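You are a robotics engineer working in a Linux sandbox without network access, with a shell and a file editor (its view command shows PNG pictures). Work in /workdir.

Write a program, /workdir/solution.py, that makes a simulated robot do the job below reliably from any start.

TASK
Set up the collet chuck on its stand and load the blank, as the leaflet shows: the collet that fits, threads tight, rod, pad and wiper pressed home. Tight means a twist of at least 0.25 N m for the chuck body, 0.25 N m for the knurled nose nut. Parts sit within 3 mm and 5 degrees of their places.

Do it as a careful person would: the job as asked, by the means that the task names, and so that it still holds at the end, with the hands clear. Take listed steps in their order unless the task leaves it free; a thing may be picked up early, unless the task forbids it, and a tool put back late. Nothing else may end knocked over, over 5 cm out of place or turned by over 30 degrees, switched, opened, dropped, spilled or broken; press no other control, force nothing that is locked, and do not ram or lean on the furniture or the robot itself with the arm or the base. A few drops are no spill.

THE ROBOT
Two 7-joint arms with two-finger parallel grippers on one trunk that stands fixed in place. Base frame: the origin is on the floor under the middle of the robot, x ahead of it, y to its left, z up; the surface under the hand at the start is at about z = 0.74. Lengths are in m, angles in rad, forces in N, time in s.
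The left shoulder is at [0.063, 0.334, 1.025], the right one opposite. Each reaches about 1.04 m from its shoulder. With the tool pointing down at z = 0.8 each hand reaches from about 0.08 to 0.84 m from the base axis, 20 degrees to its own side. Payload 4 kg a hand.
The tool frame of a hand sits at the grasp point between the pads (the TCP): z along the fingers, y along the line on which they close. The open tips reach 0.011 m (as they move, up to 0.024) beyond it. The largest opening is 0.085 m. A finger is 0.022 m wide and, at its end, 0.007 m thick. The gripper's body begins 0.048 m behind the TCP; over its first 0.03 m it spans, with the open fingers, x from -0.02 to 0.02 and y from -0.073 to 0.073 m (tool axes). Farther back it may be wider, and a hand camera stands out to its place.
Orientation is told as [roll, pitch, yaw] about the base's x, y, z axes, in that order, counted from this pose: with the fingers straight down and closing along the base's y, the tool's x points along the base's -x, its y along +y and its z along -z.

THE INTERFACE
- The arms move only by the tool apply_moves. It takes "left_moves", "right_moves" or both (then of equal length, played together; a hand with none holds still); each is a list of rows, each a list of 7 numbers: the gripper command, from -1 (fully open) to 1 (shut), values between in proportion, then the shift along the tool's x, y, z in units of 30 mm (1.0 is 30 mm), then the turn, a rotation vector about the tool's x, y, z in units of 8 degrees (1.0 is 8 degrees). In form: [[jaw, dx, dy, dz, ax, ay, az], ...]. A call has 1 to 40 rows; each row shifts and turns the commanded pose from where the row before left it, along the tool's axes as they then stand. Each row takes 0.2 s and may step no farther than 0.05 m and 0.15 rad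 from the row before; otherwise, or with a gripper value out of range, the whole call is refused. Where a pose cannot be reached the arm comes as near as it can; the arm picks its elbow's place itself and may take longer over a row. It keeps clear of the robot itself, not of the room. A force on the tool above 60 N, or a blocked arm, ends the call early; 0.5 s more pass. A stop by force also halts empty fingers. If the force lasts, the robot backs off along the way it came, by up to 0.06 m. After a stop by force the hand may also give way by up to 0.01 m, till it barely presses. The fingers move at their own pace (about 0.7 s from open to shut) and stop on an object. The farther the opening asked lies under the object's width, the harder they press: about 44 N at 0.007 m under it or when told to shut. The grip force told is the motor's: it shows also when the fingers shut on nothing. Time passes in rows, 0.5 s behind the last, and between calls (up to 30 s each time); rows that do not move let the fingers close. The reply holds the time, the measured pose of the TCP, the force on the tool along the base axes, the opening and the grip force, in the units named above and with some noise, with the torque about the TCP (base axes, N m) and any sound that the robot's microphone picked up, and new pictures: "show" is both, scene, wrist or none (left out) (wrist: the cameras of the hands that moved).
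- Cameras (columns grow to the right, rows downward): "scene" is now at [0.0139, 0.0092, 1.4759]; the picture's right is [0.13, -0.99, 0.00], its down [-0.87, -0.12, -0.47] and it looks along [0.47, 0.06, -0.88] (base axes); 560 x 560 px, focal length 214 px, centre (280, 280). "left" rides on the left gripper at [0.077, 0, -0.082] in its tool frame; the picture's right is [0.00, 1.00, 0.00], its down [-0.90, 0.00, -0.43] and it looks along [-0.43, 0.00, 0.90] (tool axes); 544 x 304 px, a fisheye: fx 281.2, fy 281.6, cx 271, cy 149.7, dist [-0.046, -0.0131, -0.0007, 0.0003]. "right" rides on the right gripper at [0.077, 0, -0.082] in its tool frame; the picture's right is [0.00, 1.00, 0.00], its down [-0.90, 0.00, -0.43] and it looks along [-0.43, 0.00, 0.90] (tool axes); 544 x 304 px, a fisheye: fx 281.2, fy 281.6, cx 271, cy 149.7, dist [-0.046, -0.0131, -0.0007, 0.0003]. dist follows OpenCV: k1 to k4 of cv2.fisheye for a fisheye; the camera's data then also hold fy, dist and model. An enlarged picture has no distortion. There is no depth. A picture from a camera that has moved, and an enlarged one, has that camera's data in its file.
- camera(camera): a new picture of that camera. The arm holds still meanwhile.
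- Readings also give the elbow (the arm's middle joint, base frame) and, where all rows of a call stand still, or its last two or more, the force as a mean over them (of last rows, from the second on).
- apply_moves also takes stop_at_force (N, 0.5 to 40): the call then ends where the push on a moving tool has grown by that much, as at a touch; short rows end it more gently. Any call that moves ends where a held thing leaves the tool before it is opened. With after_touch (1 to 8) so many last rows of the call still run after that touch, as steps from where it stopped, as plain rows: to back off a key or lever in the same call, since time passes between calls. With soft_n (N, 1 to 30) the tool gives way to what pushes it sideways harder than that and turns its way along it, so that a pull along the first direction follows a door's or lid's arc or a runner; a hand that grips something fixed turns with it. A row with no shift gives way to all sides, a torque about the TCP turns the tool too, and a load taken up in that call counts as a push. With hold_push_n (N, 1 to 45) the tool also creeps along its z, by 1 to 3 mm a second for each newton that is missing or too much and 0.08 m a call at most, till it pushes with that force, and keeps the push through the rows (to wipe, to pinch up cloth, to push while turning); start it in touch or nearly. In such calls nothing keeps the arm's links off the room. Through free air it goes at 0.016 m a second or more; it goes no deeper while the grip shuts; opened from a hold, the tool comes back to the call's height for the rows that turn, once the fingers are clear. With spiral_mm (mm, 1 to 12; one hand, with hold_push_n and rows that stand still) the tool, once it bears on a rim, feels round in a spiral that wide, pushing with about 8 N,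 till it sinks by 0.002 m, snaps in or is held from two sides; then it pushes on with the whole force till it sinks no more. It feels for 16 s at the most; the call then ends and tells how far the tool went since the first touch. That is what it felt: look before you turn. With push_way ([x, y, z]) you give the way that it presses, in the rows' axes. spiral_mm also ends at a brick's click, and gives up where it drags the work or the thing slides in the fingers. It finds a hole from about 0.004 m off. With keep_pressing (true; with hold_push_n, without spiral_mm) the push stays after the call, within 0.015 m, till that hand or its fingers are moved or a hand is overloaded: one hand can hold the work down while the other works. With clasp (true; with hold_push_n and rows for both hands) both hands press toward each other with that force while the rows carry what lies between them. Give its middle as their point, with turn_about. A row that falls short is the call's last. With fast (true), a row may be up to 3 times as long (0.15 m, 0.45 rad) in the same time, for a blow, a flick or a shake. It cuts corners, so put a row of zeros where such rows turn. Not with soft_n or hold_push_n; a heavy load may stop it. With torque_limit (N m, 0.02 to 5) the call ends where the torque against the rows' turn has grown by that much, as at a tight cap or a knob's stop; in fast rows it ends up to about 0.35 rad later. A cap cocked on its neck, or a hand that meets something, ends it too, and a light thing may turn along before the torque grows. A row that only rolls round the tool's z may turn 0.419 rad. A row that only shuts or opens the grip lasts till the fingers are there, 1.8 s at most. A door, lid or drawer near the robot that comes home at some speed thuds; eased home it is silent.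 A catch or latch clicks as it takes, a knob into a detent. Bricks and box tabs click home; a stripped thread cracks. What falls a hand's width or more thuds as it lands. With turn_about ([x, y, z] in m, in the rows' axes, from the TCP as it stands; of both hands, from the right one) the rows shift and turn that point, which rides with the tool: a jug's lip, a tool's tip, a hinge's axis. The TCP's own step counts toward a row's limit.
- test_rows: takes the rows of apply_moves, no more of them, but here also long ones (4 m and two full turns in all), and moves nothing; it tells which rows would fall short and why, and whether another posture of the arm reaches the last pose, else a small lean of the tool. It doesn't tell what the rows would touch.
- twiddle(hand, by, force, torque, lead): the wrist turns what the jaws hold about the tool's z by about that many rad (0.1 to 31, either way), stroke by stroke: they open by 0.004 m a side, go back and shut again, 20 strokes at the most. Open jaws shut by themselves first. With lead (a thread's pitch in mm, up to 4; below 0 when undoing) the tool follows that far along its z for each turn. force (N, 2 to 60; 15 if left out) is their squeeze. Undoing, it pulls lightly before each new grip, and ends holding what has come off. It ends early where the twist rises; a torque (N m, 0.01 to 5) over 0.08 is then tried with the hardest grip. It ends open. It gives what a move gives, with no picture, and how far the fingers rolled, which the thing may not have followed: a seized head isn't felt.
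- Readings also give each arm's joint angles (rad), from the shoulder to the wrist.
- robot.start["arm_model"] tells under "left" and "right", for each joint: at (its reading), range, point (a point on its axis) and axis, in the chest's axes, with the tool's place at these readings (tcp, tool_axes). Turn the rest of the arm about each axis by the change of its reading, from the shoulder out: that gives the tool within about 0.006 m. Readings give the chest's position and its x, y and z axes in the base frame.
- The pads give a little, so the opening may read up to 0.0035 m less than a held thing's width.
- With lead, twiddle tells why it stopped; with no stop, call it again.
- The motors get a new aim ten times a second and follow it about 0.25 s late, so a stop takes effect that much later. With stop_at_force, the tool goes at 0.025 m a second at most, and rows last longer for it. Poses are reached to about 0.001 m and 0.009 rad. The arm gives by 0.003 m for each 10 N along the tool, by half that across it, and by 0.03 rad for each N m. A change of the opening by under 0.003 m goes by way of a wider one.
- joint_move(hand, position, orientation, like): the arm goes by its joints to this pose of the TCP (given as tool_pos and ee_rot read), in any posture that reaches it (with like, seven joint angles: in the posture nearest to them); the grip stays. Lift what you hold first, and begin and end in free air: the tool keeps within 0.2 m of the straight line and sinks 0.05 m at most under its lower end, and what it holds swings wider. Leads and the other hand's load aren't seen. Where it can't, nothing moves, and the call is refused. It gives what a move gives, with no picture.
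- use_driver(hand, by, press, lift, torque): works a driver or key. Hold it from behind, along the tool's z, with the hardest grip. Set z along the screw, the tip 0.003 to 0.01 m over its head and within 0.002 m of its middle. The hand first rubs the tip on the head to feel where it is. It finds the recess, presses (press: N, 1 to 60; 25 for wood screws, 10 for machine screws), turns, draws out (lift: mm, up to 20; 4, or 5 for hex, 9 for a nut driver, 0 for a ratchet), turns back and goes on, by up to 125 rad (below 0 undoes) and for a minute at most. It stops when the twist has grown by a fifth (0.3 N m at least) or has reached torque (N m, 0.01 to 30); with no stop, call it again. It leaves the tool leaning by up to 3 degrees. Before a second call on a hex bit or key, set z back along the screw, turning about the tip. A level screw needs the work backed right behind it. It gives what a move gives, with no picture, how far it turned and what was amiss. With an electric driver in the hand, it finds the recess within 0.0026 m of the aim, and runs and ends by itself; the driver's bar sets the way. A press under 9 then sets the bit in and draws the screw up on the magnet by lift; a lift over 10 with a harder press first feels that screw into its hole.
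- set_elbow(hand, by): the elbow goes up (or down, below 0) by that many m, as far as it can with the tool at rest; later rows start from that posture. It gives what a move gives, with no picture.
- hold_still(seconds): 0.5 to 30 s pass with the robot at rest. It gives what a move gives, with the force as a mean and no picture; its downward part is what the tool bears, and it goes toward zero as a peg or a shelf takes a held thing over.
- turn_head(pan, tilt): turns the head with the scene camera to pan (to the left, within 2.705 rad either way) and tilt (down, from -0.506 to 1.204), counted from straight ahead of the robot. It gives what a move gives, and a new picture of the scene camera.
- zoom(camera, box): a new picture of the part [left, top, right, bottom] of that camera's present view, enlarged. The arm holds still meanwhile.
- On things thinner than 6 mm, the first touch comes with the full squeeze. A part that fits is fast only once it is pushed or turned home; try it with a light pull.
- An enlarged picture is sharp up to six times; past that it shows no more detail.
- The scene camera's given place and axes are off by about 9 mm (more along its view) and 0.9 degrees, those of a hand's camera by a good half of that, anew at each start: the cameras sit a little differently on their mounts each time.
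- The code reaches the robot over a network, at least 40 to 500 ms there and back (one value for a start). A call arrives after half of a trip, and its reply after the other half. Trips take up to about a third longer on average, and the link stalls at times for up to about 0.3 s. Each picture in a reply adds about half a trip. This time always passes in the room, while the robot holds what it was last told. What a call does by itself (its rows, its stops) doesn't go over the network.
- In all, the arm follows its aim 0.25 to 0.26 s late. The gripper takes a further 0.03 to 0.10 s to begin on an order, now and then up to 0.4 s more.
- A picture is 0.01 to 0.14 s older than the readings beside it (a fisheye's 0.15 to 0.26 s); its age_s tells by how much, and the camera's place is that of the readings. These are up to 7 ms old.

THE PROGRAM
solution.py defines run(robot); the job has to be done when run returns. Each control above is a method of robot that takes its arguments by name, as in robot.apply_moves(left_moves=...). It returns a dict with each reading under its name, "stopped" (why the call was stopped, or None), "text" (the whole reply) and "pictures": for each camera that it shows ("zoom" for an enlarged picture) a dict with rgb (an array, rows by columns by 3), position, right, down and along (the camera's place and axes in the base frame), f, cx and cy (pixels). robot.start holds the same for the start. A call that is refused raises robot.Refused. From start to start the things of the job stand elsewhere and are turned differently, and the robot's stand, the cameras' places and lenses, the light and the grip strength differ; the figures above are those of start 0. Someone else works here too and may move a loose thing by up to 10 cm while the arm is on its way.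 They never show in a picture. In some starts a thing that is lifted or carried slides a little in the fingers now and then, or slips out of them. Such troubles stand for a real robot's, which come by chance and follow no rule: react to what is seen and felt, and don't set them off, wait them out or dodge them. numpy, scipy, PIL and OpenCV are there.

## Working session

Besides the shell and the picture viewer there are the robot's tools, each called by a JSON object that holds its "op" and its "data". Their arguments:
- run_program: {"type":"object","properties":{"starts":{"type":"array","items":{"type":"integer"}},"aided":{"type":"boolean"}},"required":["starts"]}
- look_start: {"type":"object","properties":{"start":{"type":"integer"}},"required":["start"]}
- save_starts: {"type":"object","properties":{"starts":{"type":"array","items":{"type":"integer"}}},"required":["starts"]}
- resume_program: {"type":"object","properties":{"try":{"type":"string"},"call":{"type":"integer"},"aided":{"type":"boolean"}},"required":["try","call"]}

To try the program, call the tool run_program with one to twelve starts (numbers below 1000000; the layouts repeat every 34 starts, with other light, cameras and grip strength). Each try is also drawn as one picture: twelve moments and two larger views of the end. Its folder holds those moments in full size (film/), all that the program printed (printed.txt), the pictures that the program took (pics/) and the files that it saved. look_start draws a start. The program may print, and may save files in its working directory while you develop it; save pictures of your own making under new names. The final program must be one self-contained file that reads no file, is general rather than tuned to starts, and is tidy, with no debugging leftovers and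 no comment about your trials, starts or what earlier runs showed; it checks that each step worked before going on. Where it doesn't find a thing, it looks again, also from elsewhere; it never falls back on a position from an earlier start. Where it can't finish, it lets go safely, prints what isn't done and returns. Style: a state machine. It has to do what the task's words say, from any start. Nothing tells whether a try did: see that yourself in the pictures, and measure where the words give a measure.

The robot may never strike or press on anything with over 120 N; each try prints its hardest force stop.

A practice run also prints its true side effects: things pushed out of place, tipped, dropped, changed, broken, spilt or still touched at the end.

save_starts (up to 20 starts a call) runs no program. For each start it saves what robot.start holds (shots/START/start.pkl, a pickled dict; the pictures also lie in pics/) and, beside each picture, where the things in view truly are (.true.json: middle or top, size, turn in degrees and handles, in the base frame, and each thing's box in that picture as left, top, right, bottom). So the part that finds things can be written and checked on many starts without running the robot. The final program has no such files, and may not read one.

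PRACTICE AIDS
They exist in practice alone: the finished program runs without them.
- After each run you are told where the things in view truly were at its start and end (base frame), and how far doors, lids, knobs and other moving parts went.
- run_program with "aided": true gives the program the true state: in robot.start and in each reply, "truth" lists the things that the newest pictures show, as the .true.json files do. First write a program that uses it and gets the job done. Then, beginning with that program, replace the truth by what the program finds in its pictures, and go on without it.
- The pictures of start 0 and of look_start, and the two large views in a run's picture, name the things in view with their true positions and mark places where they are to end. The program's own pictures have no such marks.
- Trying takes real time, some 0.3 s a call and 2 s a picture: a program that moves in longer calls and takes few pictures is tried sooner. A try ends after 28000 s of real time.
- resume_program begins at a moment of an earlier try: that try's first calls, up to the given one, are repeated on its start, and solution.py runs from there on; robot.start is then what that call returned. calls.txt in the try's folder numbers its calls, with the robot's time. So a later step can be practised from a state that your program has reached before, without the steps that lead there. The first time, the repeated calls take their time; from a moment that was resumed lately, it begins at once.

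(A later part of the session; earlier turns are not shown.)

```bash
cd /workdir && cat src/10_head.py src/20_parts.py src/30_view.py
```

```text
"""Sets up a collet chuck on its stand and loads the blank."""
from dataclasses import dataclass, field
from enum import Enum, auto
from functools import cached_property
from itertools import product

import cv2
import numpy as np
from scipy.ndimage import maximum_filter1d
from scipy.optimize import least_squares
from scipy.spatial import KDTree
from scipy.spatial.transform import Rotation
from scipy.special import expit

MM = 0.001
BENCH = 0.74
UP = np.array([0.0, 0.0, 1.0])
LEVEL = np.eye(3)[:2]
TOOL_DOWN = np.diag([-1.0, 1.0, -1.0])
GOLDEN_ANGLE = np.pi * (3 - np.sqrt(5))


# ---------------------------------------------------------------- geometry

def unit(v):
    return v / (np.linalg.norm(v, axis=-1, keepdims=True) + 1e-12)


def length(v):
    return float(np.linalg.norm(v))


def rot(vector):
    return Rotation.from_rotvec(vector).as_matrix()


def swing(a, b):
    """The shortest rotation vector that takes the direction a to b."""
    axis = np.cross(a, b)
    return unit(axis) * np.arctan2(length(axis), a @ b)


def at_height(point, z):
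    return np.array([point[0], point[1], z])


def apart(a, b):
    """The distance of two points on the level."""
    return length((a - b)[:2])


def lattice(*spans):
    """All sums of shifts along the spans, each given as (direction, radius, step)."""
    shifts = np.zeros((1, 3))
    for direction, radius, step in spans:
        marks = np.arange(-round(radius / step), round(radius / step) + 1) * step
        shifts = (shifts[:, None] + np.outer(marks, direction)).reshape(-1, 3)
    return shifts


def level_grid(radius, step):
    return lattice((LEVEL[0], radius, step), (LEVEL[1], radius, step))


def tool_axes(yaw, lean=0.0):
    """Fingers down, turned by yaw and leaning about the line on which they close."""
    return rot(UP * yaw) @ rot([0.0, lean, 0.0]) @ TOOL_DOWN


def split_axes(axes):
    """Tool axes as a yaw followed by a tilt (a level rotation vector)."""
    tilt = swing(-UP, axes[:, 2])
    level = rot(-tilt) @ axes @ TOOL_DOWN
    return np.arctan2(level[1, 0], level[0, 0]), tilt


def tip_reach(opening):
    """How far the finger tips stand beyond the TCP; the fingers swing on links."""
    link = 57 * MM
    return 24.5 * MM - link + np.sqrt(link ** 2 - (opening / 2 - 5 * MM) ** 2)


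@dataclass
class Pose:
    """Where a round part is: the middle of its foot and the direction of its axis."""
    foot: np.ndarray
    axis: np.ndarray

    @classmethod
    def upright(cls, point, height=0.0):
        return cls(at_height(point, BENCH + height), UP)

    @property
    def frame(self):
        if self.axis[2] > -0.9:
            return rot(swing(UP, self.axis))
        return rot(swing(-UP, self.axis)) @ TOOL_DOWN

    @property
    def tilt(self):
        return float(np.arccos(np.clip(self.axis[2], -1, 1)))

    def along(self, distance):
        return self.foot + distance * self.axis

    def place(self, points):
        return self.foot + points @ self.frame.T

    def shifted(self, shift):
        return Pose(self.foot + shift, self.axis)

    def turned(self, vector, about):
        turn = rot(vector)
        return Pose(about + turn @ (self.foot - about), turn @ self.axis)

    def into(self, position, axes):
        return Pose((self.foot - position) @ axes, self.axis @ axes)

    def out_of(self, position, axes):
        return Pose(position + axes @ self.foot, axes @ self.axis)


@dataclass(order=True)
class Match:
    score: float
    pose: Pose = field(compare=False)


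# ---------------------------------------------------------------- the parts

class Solid:
    """A turned part. Its outline runs from the foot over the outside to the top, as corners
    (radius, height, finish) in mm; the finish is that of the face after the corner, and is
    left out where the face has no colour to go by. It comes to rest with
    its axis tilted by one of the rests, in degrees. A thing that is not quite round takes up
    bulk times its radius."""

    CELL = 0.1 * MM

    def __init__(self, name, outline, rests=(0, 90, 180), reversible=False, bulk=1.0):
        self.name, self.rests, self.reversible = name, np.radians(rests), reversible
        self.corners = np.array([corner[:2] for corner in outline]) * MM
        self.finishes = [corner[2] if len(corner) > 2 else None for corner in outline]
        self.radius, self.height = self.corners.max(axis=0)
        self.extent = np.hypot(self.radius, self.height / 2)
        self.sides = np.roll(self.corners, -1, axis=0) - self.corners
        self.normals = unit(self.sides[:, ::-1] * [1, -1])
        cells = np.round(self.corners / self.CELL).astype(np.int32) + [0, 1]
        filled = cv2.fillPoly(np.zeros(cells.max(axis=0)[::-1] + 2, np.uint8), [cells], 1)
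        self.section = cv2.distanceTransform(filled, cv2.DIST_L2, 3) * self.CELL
        self.rims = self._sample_rims()
        self.faces = self._sample_faces()
        self.shell = self._sample_shell() * [bulk, bulk, 1]

    @staticmethod
    def _revolve(section, angles):
        radius, height = np.transpose(section)
        return np.stack(np.broadcast_arrays(radius * np.cos(angles), radius * np.sin(angles), height), axis=-1)

    def _sample_rims(self):
        """Points, outward directions and tangents on every outer corner."""
        samples = []
        for i, corner in enumerate(self.corners):
            before, after = self.sides[i - 1], self.sides[i]
            if corner[0] > 0 and before[0] * after[1] > before[1] * after[0]:
                angles = np.linspace(0, 2 * np.pi, 64, endpoint=False) + i
                samples.append([self._revolve(corner, angles),
                                self._revolve(unit(self.normals[i - 1] + self.normals[i]), angles),
                                self._revolve([1.0, 0.0], angles + np.pi / 2)])
        return np.concatenate(samples, axis=1)

    def _sample_faces(self, count=300):
        """For each finish, points and normals spread evenly over its faces."""
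        areas = np.linalg.norm(self.sides, axis=1) * (self.corners + self.sides / 2)[:, 0]
        angles = np.arange(count) * GOLDEN_ANGLE
        faces = {}
        for finish in dict.fromkeys(filter(None, self.finishes)):
            bounds = np.cumsum([0, *(areas * [f == finish for f in self.finishes])])
            marks = (np.arange(count) + 0.5) / count * bounds[-1]
            side = np.searchsorted(bounds, marks) - 1
            section = self.corners[side] + self.sides[side] * ((marks - bounds[side]) / areas[side])[:, None]
            faces[finish] = self._revolve(section, angles), self._revolve(self.normals[side], angles)
        return faces

    def _sample_shell(self):
        """Points all over the outside, for keeping clear of it."""
        rings = [self._revolve(point, np.linspace(0, 2 * np.pi, int(point[0] / MM) + 4, endpoint=False))
                 for corner, side, normal in zip(self.corners, self.sides, self.normals) if normal.max() > 0.1
                 for point in np.linspace(corner, corner + side, int(length(side) / (10 * MM)) + 1, endpoint=False)]
        return np.concatenate(rings)

    def middle(self, pose):
        return pose.along(self.height / 2)

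    def rest_height(self, tilt):
        """How high its middle is over the bench when it rests with this tilt."""
        return max((self.corners - [0, self.height / 2]) @ [np.sin(tilt), -np.cos(tilt)])

    def resting(self, place, tilt):
        """Its poses at rest on this place with this tilt, turned every way."""
        count = int(np.pi * np.sin(tilt) * self.extent / (2 * MM)) + 1
        ways = np.linspace(0, 2 * np.pi, count, endpoint=False)
        axes = self._revolve([np.sin(tilt), np.cos(tilt)], ways[ways < np.pi] if self.reversible else ways)
        return [Pose(at_height(place, BENCH + self.rest_height(tilt)) - axis * self.height / 2, axis) for axis in axes]

    def tumbled(self, middle):
        """Its poses around this middle, with the axis pointing every way."""
        count = int(4 * np.pi * (self.extent / (5 * MM)) ** 2) + 60
        rises = np.linspace(1, -1, count)
        axes = self._revolve(np.transpose([np.sqrt(1 - rises ** 2), rises]), np.arange(count) * GOLDEN_ANGLE)
        return [Pose(middle - axis * self.height / 2, axis) for axis in axes if axis[2] >= 0 or not self.reversible]

    def reversed(self, pose):
        return Pose(pose.along(self.height), -pose.axis)

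    def righted(self, pose):
        """The measured pose, with the upper end as the top where both are alike, and plumb where it nearly is."""
        if self.reversible and pose.axis[2] < 0:
            pose = self.reversed(pose)
        turn = swing(pose.axis, UP * np.copysign(1, pose.axis[2]))
        return pose.turned(turn, self.middle(pose)) if length(turn) < 0.05 else pose

    def contours(self, eye):
        """Like the rims, for the straight outlines seen from eye (in the part's frame)."""
        samples = [np.zeros((3, 0, 3))]
        for corner, side, normal in zip(self.corners, self.sides, self.normals):
            if normal[0] > 0.95 and side[1] > 4 * MM and length(eye[:2]) > 1.5 * corner[0]:
                section = corner + np.linspace(0.15, 0.85, int(side[1] / (1.5 * MM)))[:, None] * side
                offset = corner[0] - (eye[2] - corner[1]) * normal[1] / normal[0]
                for way in (-1, 1):
                    angle = np.arctan2(eye[1], eye[0]) + way * np.arccos(np.clip(offset / length(eye[:2]), -1, 1))
                    angles = np.full(len(section), angle)
                    samples.append([self._revolve(s, angles) for s in (section, normal, unit(side))])
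        return np.concatenate(samples, axis=1)

    def hides(self, pose, points, eye):
        """Which of the points this solid hides from the eye."""
        frame = pose.frame
        steps = np.linspace(0, 1, 70) ** 2 * 2.4 * self.extent
        rays = ((points - pose.foot) @ frame)[:, None] + (unit(eye - points) @ frame)[:, None] * steps[:, None]
        return self.depths(rays).any(axis=1)

    def depths(self, points):
        """How deep inside of it the points are, which are given in its own frame."""
        column = np.minimum(np.rint(np.hypot(points[..., 0], points[..., 1]) / self.CELL), self.section.shape[1] - 1)
        row = np.clip(np.rint(points[..., 2] / self.CELL) + 1, 0, self.section.shape[0] - 1)
        return self.section[row.astype(int), column.astype(int)]

    def has_room(self, pose, things):
        """Whether it can be at this pose without sinking into the bench or the things."""
        points = pose.place(self.shell)
        depths = [other.depths((points - place.foot) @ place.frame).max() for other, place in things]
        return max([BENCH - points[:, 2].min(), *depths]) < 3 * MM


def collet(band, bore):
    return Solid(f"{band} band collet", [
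        (bore, 0, "steel"), (15.5, 0, "steel"), (20.2, 25), (21.5, 26, band), (21.5, 35.2, "steel"),
        (20.7, 36, "steel"), (16, 36), (16, 40, "steel"), (15, 41, "steel"), (bore + 1, 41),
        (bore, 40)], rests=(0, 76.5, 180))


STAND = Solid("stand", [
    (0, 0), (62, 0), (62, 12.5, "slate"), (60.5, 14, "slate"), (32, 14), (32, 38.5), (30.5, 40, "steel"), (18, 40),
    (18, 59.5), (17, 60.5), (17, 62.5), (15.5, 64, "steel"), (7, 64), (6.2, 63.2), (6.2, 47), (0, 47)])
ROD = Solid("stop rod", [
    (0, 0, "steel"), (4.8, 0), (6, 1.2, "steel"), (6, 16, "steel"), (11, 16, "steel"), (11, 20.5),
    (10.5, 21, "steel"), (6, 21, "steel"), (6, 42.8, "steel"), (4.8, 44, "steel"), (0, 44)], rests=(0, 102.6))
PAD = Solid("brass stop pad", [
    (0, 10), (6.2, 10), (6.2, 0.8), (7, 0, "brass"), (10, 0), (10.5, 0.5, "brass"), (10.5, 13),
    (9.5, 14, "brass"), (0, 14)])
SPACER = Solid("blue spacer ring", [
    (18.5, 1), (19.5, 0, "blue"), (27.4, 0), (28, 0.6), (28, 9.4), (27.4, 10, "blue"), (19.5, 10),
    (18.5, 9)], rests=(0, 90), reversible=True)
BODY = Solid("chuck body", [
    (18, 0, "black"), (27, 0, "black"), (27, 51), (24, 52), (24, 59), (23.3, 60), (22.2, 62),
    (20.2, 62, "black"), (17, 38), (17, 20), (18, 20, "black")])
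RED_COLLET = collet("red", 12.8)
GREEN_COLLET = collet("green", 10.3)
BLANK = Solid("sleeve blank", [
    (7, 1), (8, 0, "steel"), (11.5, 0), (12.5, 1, "steel"), (12.5, 69), (11.5, 70, "steel"), (8, 70),
    (7, 69)], rests=(0, 90), reversible=True)
THRUST_RING = Solid("bronze thrust ring", [
    (16.3, 0.8), (17.1, 0, "brass"), (20.7, 0), (21.5, 0.8, "brass"), (21.5, 8.2), (20.7, 9, "brass"),
    (17.1, 9), (16.3, 8.2, "dim brass")], rests=(0, 90), reversible=True)
NUT = Solid("knurled nose nut", [
    (24, 0, "black"), (29, 0, "black"), (29, 29), (28.6, 30, "black"), (28.6, 34.2), (27.8, 35, "black"),
    (17.9, 35), (17.1, 34.2), (17.1, 30, "black"), (24, 30, "black")])
WIPER = Solid("orange wiper ring", [
    (13.2, 0.8), (14, 0, "orange"), (16.8, 0), (16.8, 5, "orange"), (21, 5, "orange"), (21, 13.2),
    (20.2, 14, "orange"), (14, 14), (13.2, 13.2, "dim orange")])
HOLDER = Solid("stop rod holder", [
    (0, 0), (26, 0), (26, 18, "slate"), (7, 18), (6.2, 17), (6.2, 2), (0, 2)], bulk=1.36)

LOOSE = (BODY, NUT, SPACER, RED_COLLET, GREEN_COLLET, WIPER, THRUST_RING, BLANK, PAD, HOLDER, ROD)


# ---------------------------------------------------------------- pictures

# Mean and spread of log brightness, log red/green and log blue/green, counted from the bench's.
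FINISHES = {
    "bench": ((-0.05, 0.0, 0.0), (0.20, 0.05, 0.05)),
    "black": ((-0.95, 0.04, 0.08), (0.35, 0.09, 0.11)),
    "slate": ((-0.27, 0.11, 0.16), (0.25, 0.06, 0.07)),
    "steel": ((0.35, 0.15, 0.18), (0.45, 0.07, 0.08)),
    "blue": ((-0.10, -0.35, 0.60), (0.30, 0.17, 0.15)),
    "brass": ((0.05, 0.41, -0.40), (0.40, 0.09, 0.13)),
    "dim brass": ((-0.60, 0.22, -0.36), (0.35, 0.13, 0.18)),
    "orange": ((0.22, 0.60, -0.60), (0.35, 0.10, 0.17)),
    "dim orange": ((-0.50, 0.60, -0.53), (0.35, 0.15, 0.22)),
    "red": ((-0.40, 0.78, 0.03), (0.35, 0.24, 0.14)),
    "green": ((-0.40, -0.46, -0.20), (0.30, 0.15, 0.13)),
}
SHADED = {"steel": None, "brass": "dim brass", "orange": "dim orange"}  # where they mirror the bench
SEEN = 0.45  # the score from which a match counts
PLAINLY_SEEN = 0.7
LENIENT = 0.7  # the least credit for colour where a part is expected: seen from near, steel mirrors the hand

# A part's freedoms in a fit: shifts and turns, each as long as is likely.
SLIDING = np.diag([3, 3, 0.5]) * MM, np.array([0.1 * UP])
TUMBLING = 5 * MM * np.eye(3), 0.2 * np.eye(3)


def gradients(image):
    return [cv2.Scharr(image, -1, *order) / 32 for order in ((1, 0), (0, 1))]


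class View:
    """An enlarged picture and its camera. mount_error is a shift and a turn in the camera's axes;
    each of the screens holds the corners of a piece of the gripper that blocks the sight."""

    def __init__(self, picture, mount_error=np.zeros(6), screens=()):
        self.given_eye = np.array(picture["position"], float)
        self.given_axes = Rotation.from_matrix(
            np.transpose([picture["right"], picture["down"], picture["along"]])).as_matrix()
< truncated lines 336-347 >
...elf, bodies):
        """The pixels on and next to the bodies, each given by points around it."""
        covered = np.zeros(self.size[::-1], np.uint8)
        for points in bodies:
            points = points[(points - self.eye) @ self.axes[:, 2] > 5 * MM]
            if len(points):
                cv2.fillConvexPoly(covered, cv2.convexHull(np.int32(self.project(points))), 1)
        return cv2.dilate(covered, np.ones((9, 9))) > 0

    def disregard(self, bodies):
        self.grain[self.silhouette(bodies)] = 0

    def _log(self):
        return cv2.GaussianBlur(np.log(np.float32(self.rgb) + 20), (0, 0), 1.0)

    def _edge_field(self):
        """The edge direction at each pixel as a doubled angle, of length 1 where the edge is clear."""
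        dx, dy = gradients(self._log())
        xx, yy, xy = (dx * dx).sum(2), (dy * dy).sum(2), (dx * dy).sum(2)
        noise = max(0.015 ** 2, 5 * float(np.percentile(xx + yy, 35)))
        return np.complex64((xx - yy + 2j * xy) / (xx + yy + noise))

    @cached_property
    def slopes(self):
        return gradients(cv2.GaussianBlur(np.float32(self.rgb), (0, 0), 1.0))

    @cached_property
    def tint(self):
        """Each pixel's brightness and colour, counted from those of the bench around it."""
        red, green, blue = cv2.split(self._log())
        tint = np.dstack([(red + green + blue) / 3, red - green, blue - green])
        small = tint[::8, ::8]
        bench = (small[..., 1] < -0.05) & (small[..., 2] < -0.03) & (small[..., 1] + small[..., 2] < -0.22)
        if bench.sum() < 20:
            return tint - np.float32([np.median(small[..., 0]), -0.22, -0.22])
        usual = np.median(small[bench], axis=0)
        weight = np.float32((np.abs(small - usual) < [0.5, 0.1, 0.1]).all(axis=2))
        around = ((cv2.GaussianBlur(small * weight[..., None], (0, 0), 7) + 0.02 * usual)
                  / (cv2.GaussianBlur(weight, (0, 0), 7)[..., None] + 0.02))
        return tint - cv2.resize(around, tint.shape[1::-1])

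    @cached_property
    def likeness(self):
        """For each finish, how much each pixel looks like it rather than like anything else."""
        tint = np.moveaxis(self.tint, 2, 0).copy()
        misfits = {finish: sum(((plane - mean) / spread) ** 2 for plane, mean, spread in zip(tint, *colour))
                   for finish, colour in FINISHES.items()}
        rival = np.minimum(np.min(list(misfits.values()), axis=0) + 4, np.minimum(misfits["bench"], 12))
        return {finish: np.float16(expit((rival - misfit) / 2)) for finish, misfit in misfits.items()}

    @cached_property
    def bare(self):
        """The pixels that may be bench, lit or in shadow."""
        return (self.tint[..., 0] < 0.4) & (np.abs(self.tint[..., 1:]) < 0.17).all(axis=2)

    def project(self, points):
        seen = (points - self.eye) @ self.axes
        return seen[..., :2] / seen[..., 2:] * self.focal + self.centre

    def shows(self, pixels, margin=2):
        return ((pixels >= margin) & (pixels < self.size - margin)).all(axis=-1)

    def sample(self, image, points, shifts=lattice()):
        """The image's values at the points under each of the shifts; 0 outside of it."""
        seen = np.float32((points - self.eye) @ self.axes).T[:, None] + np.float32(shifts @ self.axes).T[:, :, None]
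        column, row = (np.rint(seen[i] / seen[2] * self.focal + self.centre[i]).astype(np.int32) for i in (0, 1))
        inside = (column >= 0) & (column < self.size[0]) & (row >= 0) & (row < self.size[1])
        return image.ravel()[(row * self.size[0] + column) * inside] * inside

    def pixel_size(self, point):
        return length(point - self.eye) / self.focal

    def in_sight(self, points, outward, things):
        lifted = points + 0.25 * MM * outward
        screened = self.sample(self.screened, points)[0]
        return ~np.any([screened] + [solid.hides(pose, lifted, self.eye) for solid, pose in things], axis=0)

    def faces(self, solid, pose, others=()):
        """Each finish in sight, with its points and their shares of its area in the picture."""
        faces = []
        for finish, (points, normals) in solid.faces.items():
            points, normals = pose.place(points), normals @ pose.frame.T
            facing = (normals * unit(self.eye - points)).sum(axis=1)
            seen = (facing > 0.25) & self.in_sight(points, normals, [(solid, pose), *others])
            mirrored = 2 * facing * normals[:, 2] - unit(self.eye - points)[:, 2]
            looks = {finish: mirrored > 0.3, SHADED[finish]: mirrored < -0.1} if finish in SHADED else {finish: True}
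            for look, where in looks.items():
                if look and (seen & where).sum() > 5:
                    faces.append((look, points[seen & where], facing[seen & where] / facing[seen & where].sum()))
        return faces

    def edges(self, solid, pose, others=()):
        """The edge points in sight and the edges' normals in the picture."""
        frame = pose.frame
        points, outward, tangents = np.concatenate(
            [solid.rims, solid.contours((self.eye - pose.foot) @ frame)], axis=1) @ frame.T
        points = points + pose.foot
        seen = np.abs((tangents * unit(self.eye - points)).sum(axis=1)) < 0.9
        seen[seen] = self.in_sight(points[seen], outward[seen], [(solid, pose), *others])
        along = self.project(points[seen] + 0.1 * MM * tangents[seen]) - self.project(points[seen])
        return points[seen], unit(along[:, ::-1] * [1, -1])

    def scores(self, solid, pose, shifts, others=(), least_colour=LENIENT):
        """Up to 1: how well edges and colours agree with the part at the more promising of the shifts."""
        points, normals = self.edges(solid, pose, others)
        directions = np.complex64((normals[:, 0] - 1j * normals[:, 1]) ** 2)
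        few = slice(None, None, len(points) // 32 + 1)
        rough = np.concatenate([(self.sample(self.grain, points[few], batch) @ directions[few]).real
                                for batch in np.array_split(shifts, len(shifts) // 2000 + 1)])
        promising = np.argsort(-rough)[:100 + len(shifts) // 50]
        edge = (self.sample(self.grain, points, shifts[promising]) @ directions).real / max(len(points), 30)
        colours = [self.sample(self.likeness[finish], points, shifts[promising]) @ shares
                   for finish, points, shares in self.faces(solid, pose, others)]
        colour = np.prod(colours, axis=0) ** (1 / len(colours)) if colours else LENIENT
        scores = np.zeros(len(shifts))
        scores[promising] = edge * np.sqrt(np.maximum(colour, least_colour))
        return scores

    def best_match(self, solid, poses, shifts, others=(), least_colour=LENIENT):
        """The best of the poses under the best of the shifts."""
        scores = [self.scores(solid, pose, shifts, others, least_colour) for pose in poses]
        which, where = np.unravel_index(np.argmax(scores), np.shape(scores))
        return Match(float(scores[which][where]), poses[which].shifted(shifts[where]))

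    def search(self, solid, tilt=0.0, least_colour=0.0):
        """The best few matches of the part resting on the bench with this tilt, anywhere in the picture."""
        ray = self.axes @ [*((self.size / 2 - self.centre) / self.focal), 1]
        middle = self.eye + ray * (BENCH - self.eye[2]) / ray[2]
        pixel = self.pixel_size(middle)
        shifts = level_grid(0.62 * self.size.max() * pixel, 2.5 * pixel)
        poses = solid.resting(middle, tilt)
        scores = np.max([self.scores(solid, pose, shifts, (), least_colour) for pose in poses], axis=0)
        scores = scores.reshape(int(np.sqrt(len(shifts))), -1)
        peaks = np.flatnonzero((scores == cv2.dilate(scores, np.ones((9, 9)))) & (scores > 0.15))
        peaks = [peak for peak in peaks[np.argsort(-scores.ravel()[peaks])[:20]]
                 if self.on_bench(solid, poses[0].shifted(shifts[peak]))]
        return [self.best_match(solid, solid.resting(middle + shifts[peak], tilt), level_grid(5 * pixel, pixel), (),
                                least_colour) for peak in peaks[:4]]

    def hunt(self, solid, low, high, radius, others):
        """The best few matches of the part, turned any way, with its middle near the plumb line from low to high."""
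        middle, span = (low + high) / 2, np.hypot(radius, length(high - low) / 2)
        step = 2 * self.pixel_size(middle)
        shifts = lattice((self.axes[:, 0], span, step), (self.axes[:, 1], span, step),
                         (unit(middle - self.eye), span, 12 * MM))
        shifts = shifts[(np.hypot(*shifts.T[:2]) < radius) & (np.abs(shifts[:, 2]) < length(high - low) / 2)]
        best = []
        for match in sorted((self.best_match(solid, [pose], shifts, (), 0.3) for pose in solid.tumbled(middle)),
                            reverse=True):
            new = all(length(match.pose.foot - other.pose.foot) > 20 * MM or match.pose.axis @ other.pose.axis < 0.9
                      for other in best)
            if new and len(best) < 6 and solid.has_room(match.pose.shifted(6 * MM * unit(self.eye - middle)), others):
                best.append(match)
        return best

    def settle(self, solid, pose, others=()):
        """The best match close to the pose, which may be off along the line of sight as well."""
        step = self.pixel_size(pose.foot)
        shifts = lattice((self.axes[:, 0], 3 * MM, 1.5 * step), (self.axes[:, 1], 3 * MM, 1.5 * step),
                         (unit(solid.middle(pose) - self.eye), 20 * MM, 2 * MM))
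        return self.best_match(solid, [pose], shifts, others)

    def on_bench(self, solid, pose):
        """Whether there is bench around the part, as there is not around one printed on the leaflet."""
        angles = np.linspace(0, 2 * np.pi, 36, endpoint=False)
        ring = (at_height(solid.middle(pose), BENCH)
                + (solid.radius + 12 * MM) * np.transpose([np.cos(angles), np.sin(angles)]) @ LEVEL)
        ring = ring[self.in_sight(ring, UP, [(solid, pose)])]
        return self.sample(self.bare, ring).sum() > 0.55 * len(ring)

    def nearest_edges(self, points, normals, reach):
        """Where the picture has an edge near each point along its normal, and how clear it is."""
        offsets = np.arange(-reach - 1, reach + 1.1, 0.5)
        pixels = self.project(points)
        lines = np.float32(pixels[:, None] + normals[:, None] * offsets[:, None])
        dx, dy = (cv2.remap(slope, lines, None, cv2.INTER_CUBIC) for slope in self.slopes)
        across = np.linalg.norm(dx * normals[:, :1, None] + dy * normals[:, 1:, None], axis=2)
        whole = np.sqrt((dx ** 2 + dy ** 2).sum(axis=2))
        before, middle, after = across[:, :-2], across[:, 1:-1], across[:, 2:]
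        clarity = (middle > before) * (middle >= after) * (middle > 0.9 * whole[:, 1:-1]) * middle / (middle + 6)
        pick = np.arange(len(points)), (clarity * np.exp(-(offsets[1:-1] / reach) ** 2)).argmax(axis=1)
        offset = offsets[1:-1][pick[1]] + 0.25 * (after - before)[pick] / np.maximum(
            (2 * middle - before - after)[pick], 1e-3) * (clarity[pick] > 0)
        return pixels + normals * offset[:, None], clarity[pick] * self.shows(pixels, reach + 2)

    def edge_misfit(self, solid, pose, reach, others=()):
        """A function that tells how far, in pixels, a pose is from the edges found near this one."""
        points, normals = self.edges(solid, pose, others)
        if not len(points):
            return lambda trial: np.zeros(0)
        targets, clarity = self.nearest_edges(points, normals, reach)
        own = (points - pose.foot) @ pose.frame
        return lambda trial: ((self.project(trial.place(own)) - targets) * normals).sum(axis=1) * clarity

    def fit(self, solid, pose, shifts, turns=np.zeros((0, 3)), others=(), more_views=()):
        """Fits the part to the edges, with these freedoms."""
        def posed(values):
            turned = pose.turned(values[len(shifts):] @ turns, solid.middle(pose))
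            return turned.shifted(values[:len(shifts)] @ shifts)

        views, values = (self, *more_views), np.zeros(len(shifts) + len(turns))
        for reach in (5, 3, 2):
            misfits = [view.edge_misfit(solid, posed(values), reach, others) for view in views]
            values = solve(lambda trial: np.concatenate([misfit(posed(trial)) for misfit in misfits]), values)
        scores = [view.scores(solid, posed(values), lattice(), others) for view in views]
        return Match(float(np.mean(scores) + np.min(scores)) / 2, posed(values))


def solve(misfit, values):
    """Robust least squares on misfits in pixels, for values that are expected within about 1 of 0."""
    def residuals(trial):
        pixels = misfit(trial)
        return np.concatenate([pixels / np.sqrt(1 + np.abs(pixels) / 0.5), 1.5 * trial])

    return least_squares(residuals, values).x


def identify(solid, wide_views, close_views, low, high, others, radius=30 * MM):
    """The match of the part near the plumb line from low to high that best agrees with views from two sides:
    at rest on the bench, or else, if that is clearly better, propped up in any way."""
    def best_of(poses, freedoms):
        matches = [close_views[0].fit(solid, pose, *freedoms, others, close_views[1:]) for pose in poses]
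        return max((match for match in matches if solid.has_room(match.pose, others)), default=Match(0.0, None))

    resting = best_of([view.best_match(solid, solid.resting(low, tilt), level_grid(radius, 0.7 * MM), (), 0.1).pose
                       for view in wide_views for tilt in solid.rests], SLIDING)
    if resting.score > PLAINLY_SEEN:
        return resting
    matches = []
    for first, second in (wide_views, wide_views[::-1]):
        for match in first.hunt(solid, low, high, radius, others):
            pose = first.fit(solid, match.pose, *TUMBLING, others).pose
            depths = lattice((unit(solid.middle(pose) - first.eye), 25 * MM, MM))
            pose = second.best_match(solid, [pose], depths, others).pose
            matches.append(first.fit(solid, pose, *TUMBLING, others, [second]))
    propped = best_of([match.pose for match in sorted(matches)[-6:]], TUMBLING)
    return propped if propped.score > resting.score + 0.05 else resting


def calibrate(views, poses):
    """A hand camera's mount error and the stand's place, from the stand's poses in several views."""
    misfits = [view.edge_misfit(STAND, pose, 2) for view, pose in zip(views, poses)]
    likely = np.array([10 * MM] * 3 + [0.02] * 3 + [30 * MM] * 2)
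    middle = np.mean([pose.foot[:2] for pose in poses], axis=0)

    def misfit(values):
        for view in views:
            view.correct((values * likely)[:6])
        return np.concatenate([each(Pose.upright(middle + (values * likely)[6:])) for each in misfits])

    values = solve(misfit, np.zeros(8)) * likely
    return values[:6], Pose.upright(middle + values[6:])
```

```bash
cd /workdir && sed -n 30,55p src/30_view.py; cat src/40_bench.py src/50_arm.py
```

```text
class View:
    """An enlarged picture and its camera. mount_error is a shift and a turn in the camera's axes;
    each of the screens holds the corners of a piece of the gripper that blocks the sight."""

    def __init__(self, picture, mount_error=np.zeros(6), screens=()):
        self.given_eye = np.array(picture["position"], float)
        self.given_axes = Rotation.from_matrix(
            np.transpose([picture["right"], picture["down"], picture["along"]])).as_matrix()
        self.focal, self.centre = picture["f"], np.array([picture["cx"], picture["cy"]])
        self.size = np.array(picture["rgb"].shape[1::-1])
        self.correct(mount_error)
        self.rgb = picture["rgb"]
        self.screened = self.silhouette(screens)
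        self.grain = self._edge_field() * ~self.screened

    def correct(self, mount_error):
        self.eye = self.given_eye + self.given_axes @ mount_error[:3]
        self.axes = self.given_axes @ rot(mount_error[3:])

    def silhouette(self, bodies):
        """The pixels on and next to the bodies, each given by points around it."""
        covered = np.zeros(self.size[::-1], np.uint8)
        for points in bodies:
            points = points[(points - self.eye) @ self.axes[:, 2] > 5 * MM]
            if len(points):
# ---------------------------------------------------------------- the bench

class Bench:
    """What is known of the bench: the stand with the parts seated on it, the loose things,
    and the wall that the leaflet and the cartons make at the back."""

    LEAFLET_HEIGHT, LEAFLET_SLOPE, CARTON_HEIGHT = 0.27, 0.7, 0.12
    COLUMN_RADIUS = 33 * MM
    NEAR_EDGE = 0.2

    def __init__(self):
        self.stand = None
        self.seats = {STAND: 0.0}
        self.loose = {}
        self.lost = None  # a part that may be anywhere, even on top of the stack
        self.wall = np.zeros((0, 3))

    @property
    def top(self):
        """The height of the stack over the bench."""
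        return max(seat + solid.height for solid, seat in self.seats.items())

    def stack(self, stand):
        return [(solid, Pose.upright(stand.foot, seat)) for solid, seat in self.seats.items()]

    def around(self, place, stand, without=None):
        """The things that may touch or hide what is at this place."""
        return [(solid, pose) for solid, pose in (*self.stack(stand), *self.loose.items())
                if solid is not without and apart(pose.foot, place) < 0.12]

    def accessible(self, place):
        """Whether the place is on the bench and in front of the wall."""
        return self.NEAR_EDGE < place[0] < self.wall[np.abs(self.wall[:, 1] - place[1]) < 0.01, 0].min(initial=1.0)

    def shift(self, shift):
        self.stand = self.stand.shifted(shift)
        self.loose = {solid: pose.shifted(shift) for solid, pose in self.loose.items()}
        self.wall = self.wall + shift

    def obstacles(self, without=None):
        things = [*self.stack(self.stand), *self.loose.items()]
        if self.lost:
            things.append((self.lost, Pose.upright(self.stand.foot, self.top)))
        return np.concatenate([self.wall] + [pose.place(solid.shell) for solid, pose in things if solid is not without])

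    def over_stand(self):
        """Points at the height of the stack all over the stand: a load is raised beside it, not above its base."""
        return STAND.shell * [1, 1, 0] + self.stand.along(self.top)

    def observe(self, views):
        """Notes and returns the loose things that stand upright in the views."""
        matches = [(match, solid) for view in views for solid in LOOSE if solid not in (*self.seats, self.lost)
                   for match in view.search(solid) if match.score > SEEN]
        found = {STAND: self.stand}
        for match, solid in sorted(matches, key=lambda entry: -entry[0].score):
            jump = length(match.pose.foot - self.loose.get(solid, match.pose).foot)
            if solid not in found and jump < 0.15 and all(
                    apart(match.pose.foot, pose.foot) > 0.9 * (solid.radius + other.radius)
                    for other, pose in found.items()):
                found[solid] = self.loose[solid] = match.pose
        return found

    def sightings(self, views, count):
        """The likeliest places of the lost part in the views, leaving aside what the known things explain."""
        self.observe(views)
        bodies = [pose.place(solid.shell) for solid, pose in (*self.stack(self.stand), *self.loose.items())]
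        bodies[0] = self.stand.place(STAND.shell[np.hypot(*STAND.shell.T[:2]) < self.COLUMN_RADIUS])
        matches = []
        for view in views:
            view.disregard(bodies)
            matches += [match for tilt in self.lost.rests for match in view.search(self.lost, tilt, 0.2)]
        places = []
        for match in sorted(matches, reverse=True):
            place = self.lost.middle(match.pose)
            if match.score > SEEN / 2 and self.accessible(place) and all(apart(place, other) > 25 * MM for other in places):
                places.append(place)
        return places[:count]

    def detours(self, line, width):
        """The line of points bent in many ways; first those that pass the things on the bench by this width."""
        things = KDTree(self.obstacles()[:, :2])
        aside = np.cross(UP, line[-1] - line[0])
        phase = np.linspace(0, np.pi, len(line))[:, None]

        def cost(way):
            crowding = expit((width - things.query(way[1:, :2], distance_upper_bound=3 * width)[0]) / (8 * MM))
            return np.linalg.norm(np.diff(way[:, :2], axis=0), axis=1) @ (1 + 6 * crowding)

        return sorted((line + aside * (bow * np.sin(phase) + wave * np.sin(2 * phase))
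                       for bow, wave in product(np.linspace(-0.4, 0.4, 17), np.linspace(-0.2, 0.2, 9))), key=cost)

    def find_wall(self, views):
        """Behind the stand, finds where the bare bench ends."""
        xs, ys = self.stand.foot[0] + np.arange(0.1, 0.45, 0.005), np.arange(-0.7, 0.7, 0.01)
        cells = np.array([(x, y, BENCH) for y in ys for x in xs])
        covered, paper = (np.any([view.sample(mask(view), cells) for view in views], axis=0).reshape(len(ys), -1)
                          for mask in (lambda view: ~view.bare,
                                       lambda view: (view.tint[..., 0] > 0.4) & (view.tint[..., 2] > 0)))
        covered = cv2.morphologyEx(cv2.medianBlur(np.uint8(covered), 5), cv2.MORPH_OPEN, np.ones((9, 3)))
        paper = cv2.blur(paper.mean(axis=1), (1, 5)).ravel() > 0.25
        self.wall = np.reshape([
            (xs[row.argmax()] + leaflet * self.LEAFLET_SLOPE * height, y, BENCH + height)
            for y, row, leaflet in zip(ys, covered, paper) if row.any()
            for height in np.arange(0, self.LEAFLET_HEIGHT if leaflet else self.CARTON_HEIGHT, 0.015)], (-1, 3))


# ---------------------------------------------------------------- the robot

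class Trouble(Exception):
    """A step did not go as it should."""


class Link:
    """The robot, with its latest readings and the latest sound that it heard."""

    def __init__(self, robot):
        self.robot = robot
        self.readings = robot.start
        self.sound = ""

    def call(self, control, **arguments):
        try:
            reply = getattr(self.robot, control)(**arguments)
        except self.robot.Refused as refusal:
            raise Trouble(f"{control} was refused: {refusal}") from refusal
        if "left_tool_pos" in reply:
            self.readings = reply
        self.sound = next((line for line in reply["text"].splitlines() if line.startswith("heard")), self.sound)
        return reply

    def zoom(self, camera, middle, half, mount_error, screens=()):
        """An enlarged square of the camera's picture, moved inside its frame."""
        frame = np.array(self.robot.start["pictures"][camera]["rgb"].shape[1::-1])
        half = int(min(half, frame.min() / 2))
        middle = np.clip(np.rint(middle), half, frame - half)
        box = [int(v) for v in (*(middle - half), *(middle + half))]
        return View(self.call("zoom", camera=camera, box=box)["pictures"]["zoom"], mount_error, screens)


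class Arm:
    """One arm with its gripper and its hand camera."""

    MAX_OPENING = 85 * MM
    FINGER_HALF_WIDTH = 11 * MM
    UPPER_ARM, FOREARM, WRIST_TO_TCP = 0.421, 0.314, 0.3095
    WRIST_RANGE = (0.29, 0.722)
    BEND_RANGE = (0.3, 1.85)
    SPIN_RANGE = (0.6, 5.7)
    ROW_SHIFT, ROW_TURN = 30 * MM, np.radians(8)
    CAMERA_PLACE = np.array([0.077, 0.0, -0.082])
    CAMERA_AXES = np.transpose([[0, 1, 0], [-0.903, 0, -0.43], [-0.43, 0, 0.903]])

    def __init__(self, link, side):
        self.link, self.side = link, side
        self.sign = 1 if side == "left" else -1
        start = link.robot.start
        self.shoulder = (np.array(start["chest position"])
                         + np.array(start["arm_model"][side]["point"][1]) @ np.array(start["chest axes"]))
        self.lens = start["pictures"][side]
        self.rest = np.array([0.33, self.sign * 0.58, 1.04])
        self.opening = self.MAX_OPENING
        self.mount_error = np.zeros(6)
        self.stand = None  # the stand's pose as this arm measures it

    # Readings

    def read(self, name):
        return self.link.readings[f"{self.side}_{name}"]

    @property
    def position(self):
        return np.array(self.read("tool_pos"))

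    @property
    def axes(self):
        return Rotation.from_euler("xyz", self.read("ee_rot")).as_matrix() @ TOOL_DOWN

    @property
    def push(self):
        """The force with which the tool bears down."""
        return self.read("contact_force")[2]

    @property
    def spin(self):
        """The wrist's roll, clockwise from above; it has its stops near 0 and 2 pi."""
        by_joint = np.pi + self.sign * self.read("joint angles")[6]
        spin = self.spin_at(self.position, self.axes)
        return spin + 2 * np.pi * round((by_joint - spin) / (2 * np.pi))

    # Reach and room

    def bearing(self, point):
        return np.arctan2(point[1] - self.shoulder[1], point[0] - self.shoulder[0])

    def upright_at(self, point, spin):
        return tool_axes(self.bearing(point) - np.clip(spin, 0.8, 5.5))

    def spin_at(self, position, axes):
        return (self.bearing(position) - split_axes(axes)[0]) % (2 * np.pi)

    def stretch(self, position, axes):
        return length(position - self.WRIST_TO_TCP * axes[:, 2] - self.shoulder)

    def reaches(self, position, axes):
        """Whether the arm gets there with its elbow up and its wrist neither straight nor at a stop."""
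        wrist = position - self.WRIST_TO_TCP * axes[:, 2] - self.shoulder
        stretch, way = length(wrist), unit(wrist)
        if not self.WRIST_RANGE[0] < stretch < self.WRIST_RANGE[1]:
            return False
        droop = np.arccos((self.FOREARM ** 2 + stretch ** 2 - self.UPPER_ARM ** 2) / (2 * self.FOREARM * stretch))
        forearm = way * np.cos(droop) - unit(UP - way * way[2]) * np.sin(droop)
        return self.BEND_RANGE[0] < length(swing(forearm, axes[:, 2])) < self.BEND_RANGE[1]

    def within_reach(self, position, axes):
        """The position, drawn towards the shoulder on the level as far as need be."""
        inward = unit(at_height(self.shoulder - position, 0))
        return position + inward * 1.2 * max(0, self.stretch(position, axes) - self.WRIST_RANGE[1])

    def view_pose(self, point, distance, spin, lean=0.0):
        """A tool pose that points at the point from this far, leaning outward as nearly so as the reach allows."""
        sideways = np.cross(unit(at_height(point - self.shoulder, 0)), UP)
        for more in sorted(np.arange(-20, 30) * 0.03, key=abs):
            axes = rot(sideways * (lean + more)) @ self.upright_at(point, spin)
            position = point - distance * axes[:, 2]
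            if self.WRIST_RANGE[0] < self.stretch(position, axes) < self.WRIST_RANGE[1]:
                return position, axes
        raise Trouble(f"the {self.side} hand cannot get near enough to look")

    @staticmethod
    def hull(opening):
        """The fingers, links, wrist and camera as boxes (x, y and z ranges), mirrored along the tool's y."""
        pad, tip = opening / 2 / MM, tip_reach(opening) / MM
        return np.array([
            [(-11, 11), (pad, pad + 8), (tip - 38, tip)],
            [(-14, 14), (pad, pad + 17), (tip - 45, tip - 17)],
            [(-20, 20), (pad, pad + 33), (-48, tip - 36)],
            [(-20, 20), (30, 73), (-48, -35)],
            [(-38, 38), (0, 73), (-130, -52)],
            [(20, 102), (0, 20), (-130, -76)],
            [(20, 80), (0, 55), (-190, -130)],
            [(-50, 50), (0, 50), (-400, -130)]]) * MM

    # Pictures

    def picture(self, point, radius):
        """An enlarged view of this much around the point."""
        seen = ((point - self.position) @ self.axes - self.CAMERA_PLACE) @ self.CAMERA_AXES
        angle = np.arctan2(length(seen[:2]), seen[2])
        offset = self.lens["f"] * angle * (1 + self.lens["dist"][0] * angle ** 2) * unit(seen[:2])
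        fingers = [self.position + np.array(list(product(*box))) * [1, side, 1] @ self.axes.T
                   for box in self.hull(self.read("width"))[:4] for side in (-1, 1)]
        return self.link.zoom(self.side, offset + [self.lens["cx"], self.lens["cy"]],
                              self.lens["f"] * radius / length(seen), self.mount_error, fingers)

    # Moves

    def row(self, shift=(0, 0, 0), turn=(0, 0, 0)):
        jaw = np.clip(1 - 2 * self.opening / self.MAX_OPENING, -1, 1)
        return [float(v) for v in (jaw, *np.divide(shift, self.ROW_SHIFT), *np.divide(turn, self.ROW_TURN))]

    def line(self, position, axes, step):
        """Tool poses on the straight line to this one; the wrist rolls the way round that is free of its stops."""
        start, (yaw, tilt), (end_yaw, end_tilt) = self.position, split_axes(self.axes), split_axes(axes)
        turn = self.bearing(position) - self.spin_at(position, axes) - self.bearing(start) + self.spin
        if np.cos(end_yaw - yaw) > 0.998:
            turn = np.sin(end_yaw - yaw)
        count = int(max(length(position - start) / step, (abs(turn) + length(end_tilt - tilt)) / 0.145)) + 1
        return [(start + share * (position - start),
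                 rot(tilt + share * (end_tilt - tilt)) @ tool_axes(yaw + share * turn))
                for share in np.linspace(0, 1, count + 1)]

    def rows_along(self, poses, step):
        rows = []
        for (start, axes), (end, end_axes) in zip(poses, poses[1:]):
            count = int(length(end - start) / step) + 1
            turn = Rotation.from_matrix(axes.T @ end_axes).as_rotvec() / count
            rows += [self.row((end - start) @ axes @ rot(i * turn) / count, turn) for i in range(count)]
        return rows

    def play(self, rows, **options):
        """Plays the rows; returns why they were stopped, or None."""
        for first in range(0, len(rows), 40):
            reply = self.link.call("apply_moves", **{f"{self.side}_moves": rows[first:first + 40]}, **options)
            if reply["stopped"]:
                return reply["stopped"]
        return None

    def follow(self, poses, step):
        """Goes through the poses in free air and comes to rest."""
        stopped = self.play(self.rows_along(poses, step) + [self.row()])
        if stopped or length(self.position - poses[-1][0]) > 15 * MM:
            raise Trouble(f"the {self.side} hand did not arrive: {stopped or 'it fell short'}")

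    def move(self, position, axes=None, step=15 * MM):
        self.follow(self.line(position, self.axes if axes is None else axes, step), step)

    def steer(self, position, axes):
        """Moves, and corrects what friction in the joints leaves undone."""
        for _ in range(7):
            self.move(position, axes, step=10 * MM)
            if length((self.position - position) * [1, 1, 0.6]) < 0.5 * MM:
                break

    def lower(self, distance, force, aside=0.0):
        """Goes down by the distance or till the push has grown by the force; tells whether it touched."""
        count = int(distance / (4 * MM)) + 1
        return bool(self.play([self.row((aside - distance * UP) @ self.axes / count)] * count, stop_at_force=force))

    def grip(self, opening):
        self.opening = opening
        self.play([self.row()])

    def twist(self, angle, torque, pitch):
        """Turns what is between the fingers along its thread; tells whether the twist rose to the torque."""
        reply = self.link.call("twiddle", hand=self.side, by=angle, force=30, torque=torque,
                               lead=float(np.copysign(pitch / MM, angle)))
        return "torque asked" in (reply["stopped"] or "")

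    def park(self):
        """Goes by the joints to the side of the bench, with the elbow up."""
        roll = np.copysign(2.17, self.read("joint angles")[6])
        yaw = self.bearing(self.rest) - np.pi - self.sign * roll
        self.link.call("joint_move", hand=self.side, position=self.rest.tolist(),
                       orientation=[0.0, 0.0, float(np.arctan2(np.sin(yaw), np.cos(yaw)))],
                       like=[-0.75, 0.175, 0.0, 1.755, 0.0, 1.21, float(roll)])


def headroom(boxes, position, axes):
    """How high over the bench the lowest corner of the boxes is."""
    ranges = boxes * np.where(np.arange(3) == 1, -np.abs(axes[2]), axes[2])[:, None]
    return position[2] - BENCH + ranges.min(axis=2).sum(axis=1).min()


def clearance(boxes, position, axes, points):
    """How near the points come to the boxes of a tool at this pose; negative inside them."""
    local = (points - position) @ axes
    local[:, 1] = np.abs(local[:, 1])
    local = local[(np.abs(local[:, :2]) < 0.14).all(axis=1) & (local[:, 2] < boxes[:, 2].max() + 0.04)]
    outside = np.maximum(boxes[..., 0] - local[:, None], local[:, None] - boxes[..., 1])
    distances = np.linalg.norm(np.maximum(outside, 0), axis=2) + np.minimum(outside.max(axis=2), 0)
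    return float(distances.min(initial=0.04))


def least_height(boxes, place, axes, points, margin):
    """The lowest TCP over this place from which the boxes stay clear of the bench and of the points by the margin."""
    position = at_height(place, BENCH)
    rise = margin - headroom(boxes, position, axes)
    local = (points[np.hypot(*(points - position).T[:2]) < 0.17 + 0.4 * length(axes[:2, 2])] - position) @ axes
    upward = np.where(np.abs(axes[2]) < 1e-6, 1e-6, axes[2])
    for box, side in product(boxes, (-1, 1)):
        faces = (box + [-margin, margin]).T * [1, side, 1]
        crossings = (local - faces[:, None]) / upward
        enters, leaves = crossings.min(axis=0).max(axis=1), crossings.max(axis=0).min(axis=1)
        rise = leaves[leaves > enters].max(initial=rise)
    return BENCH + rise
```

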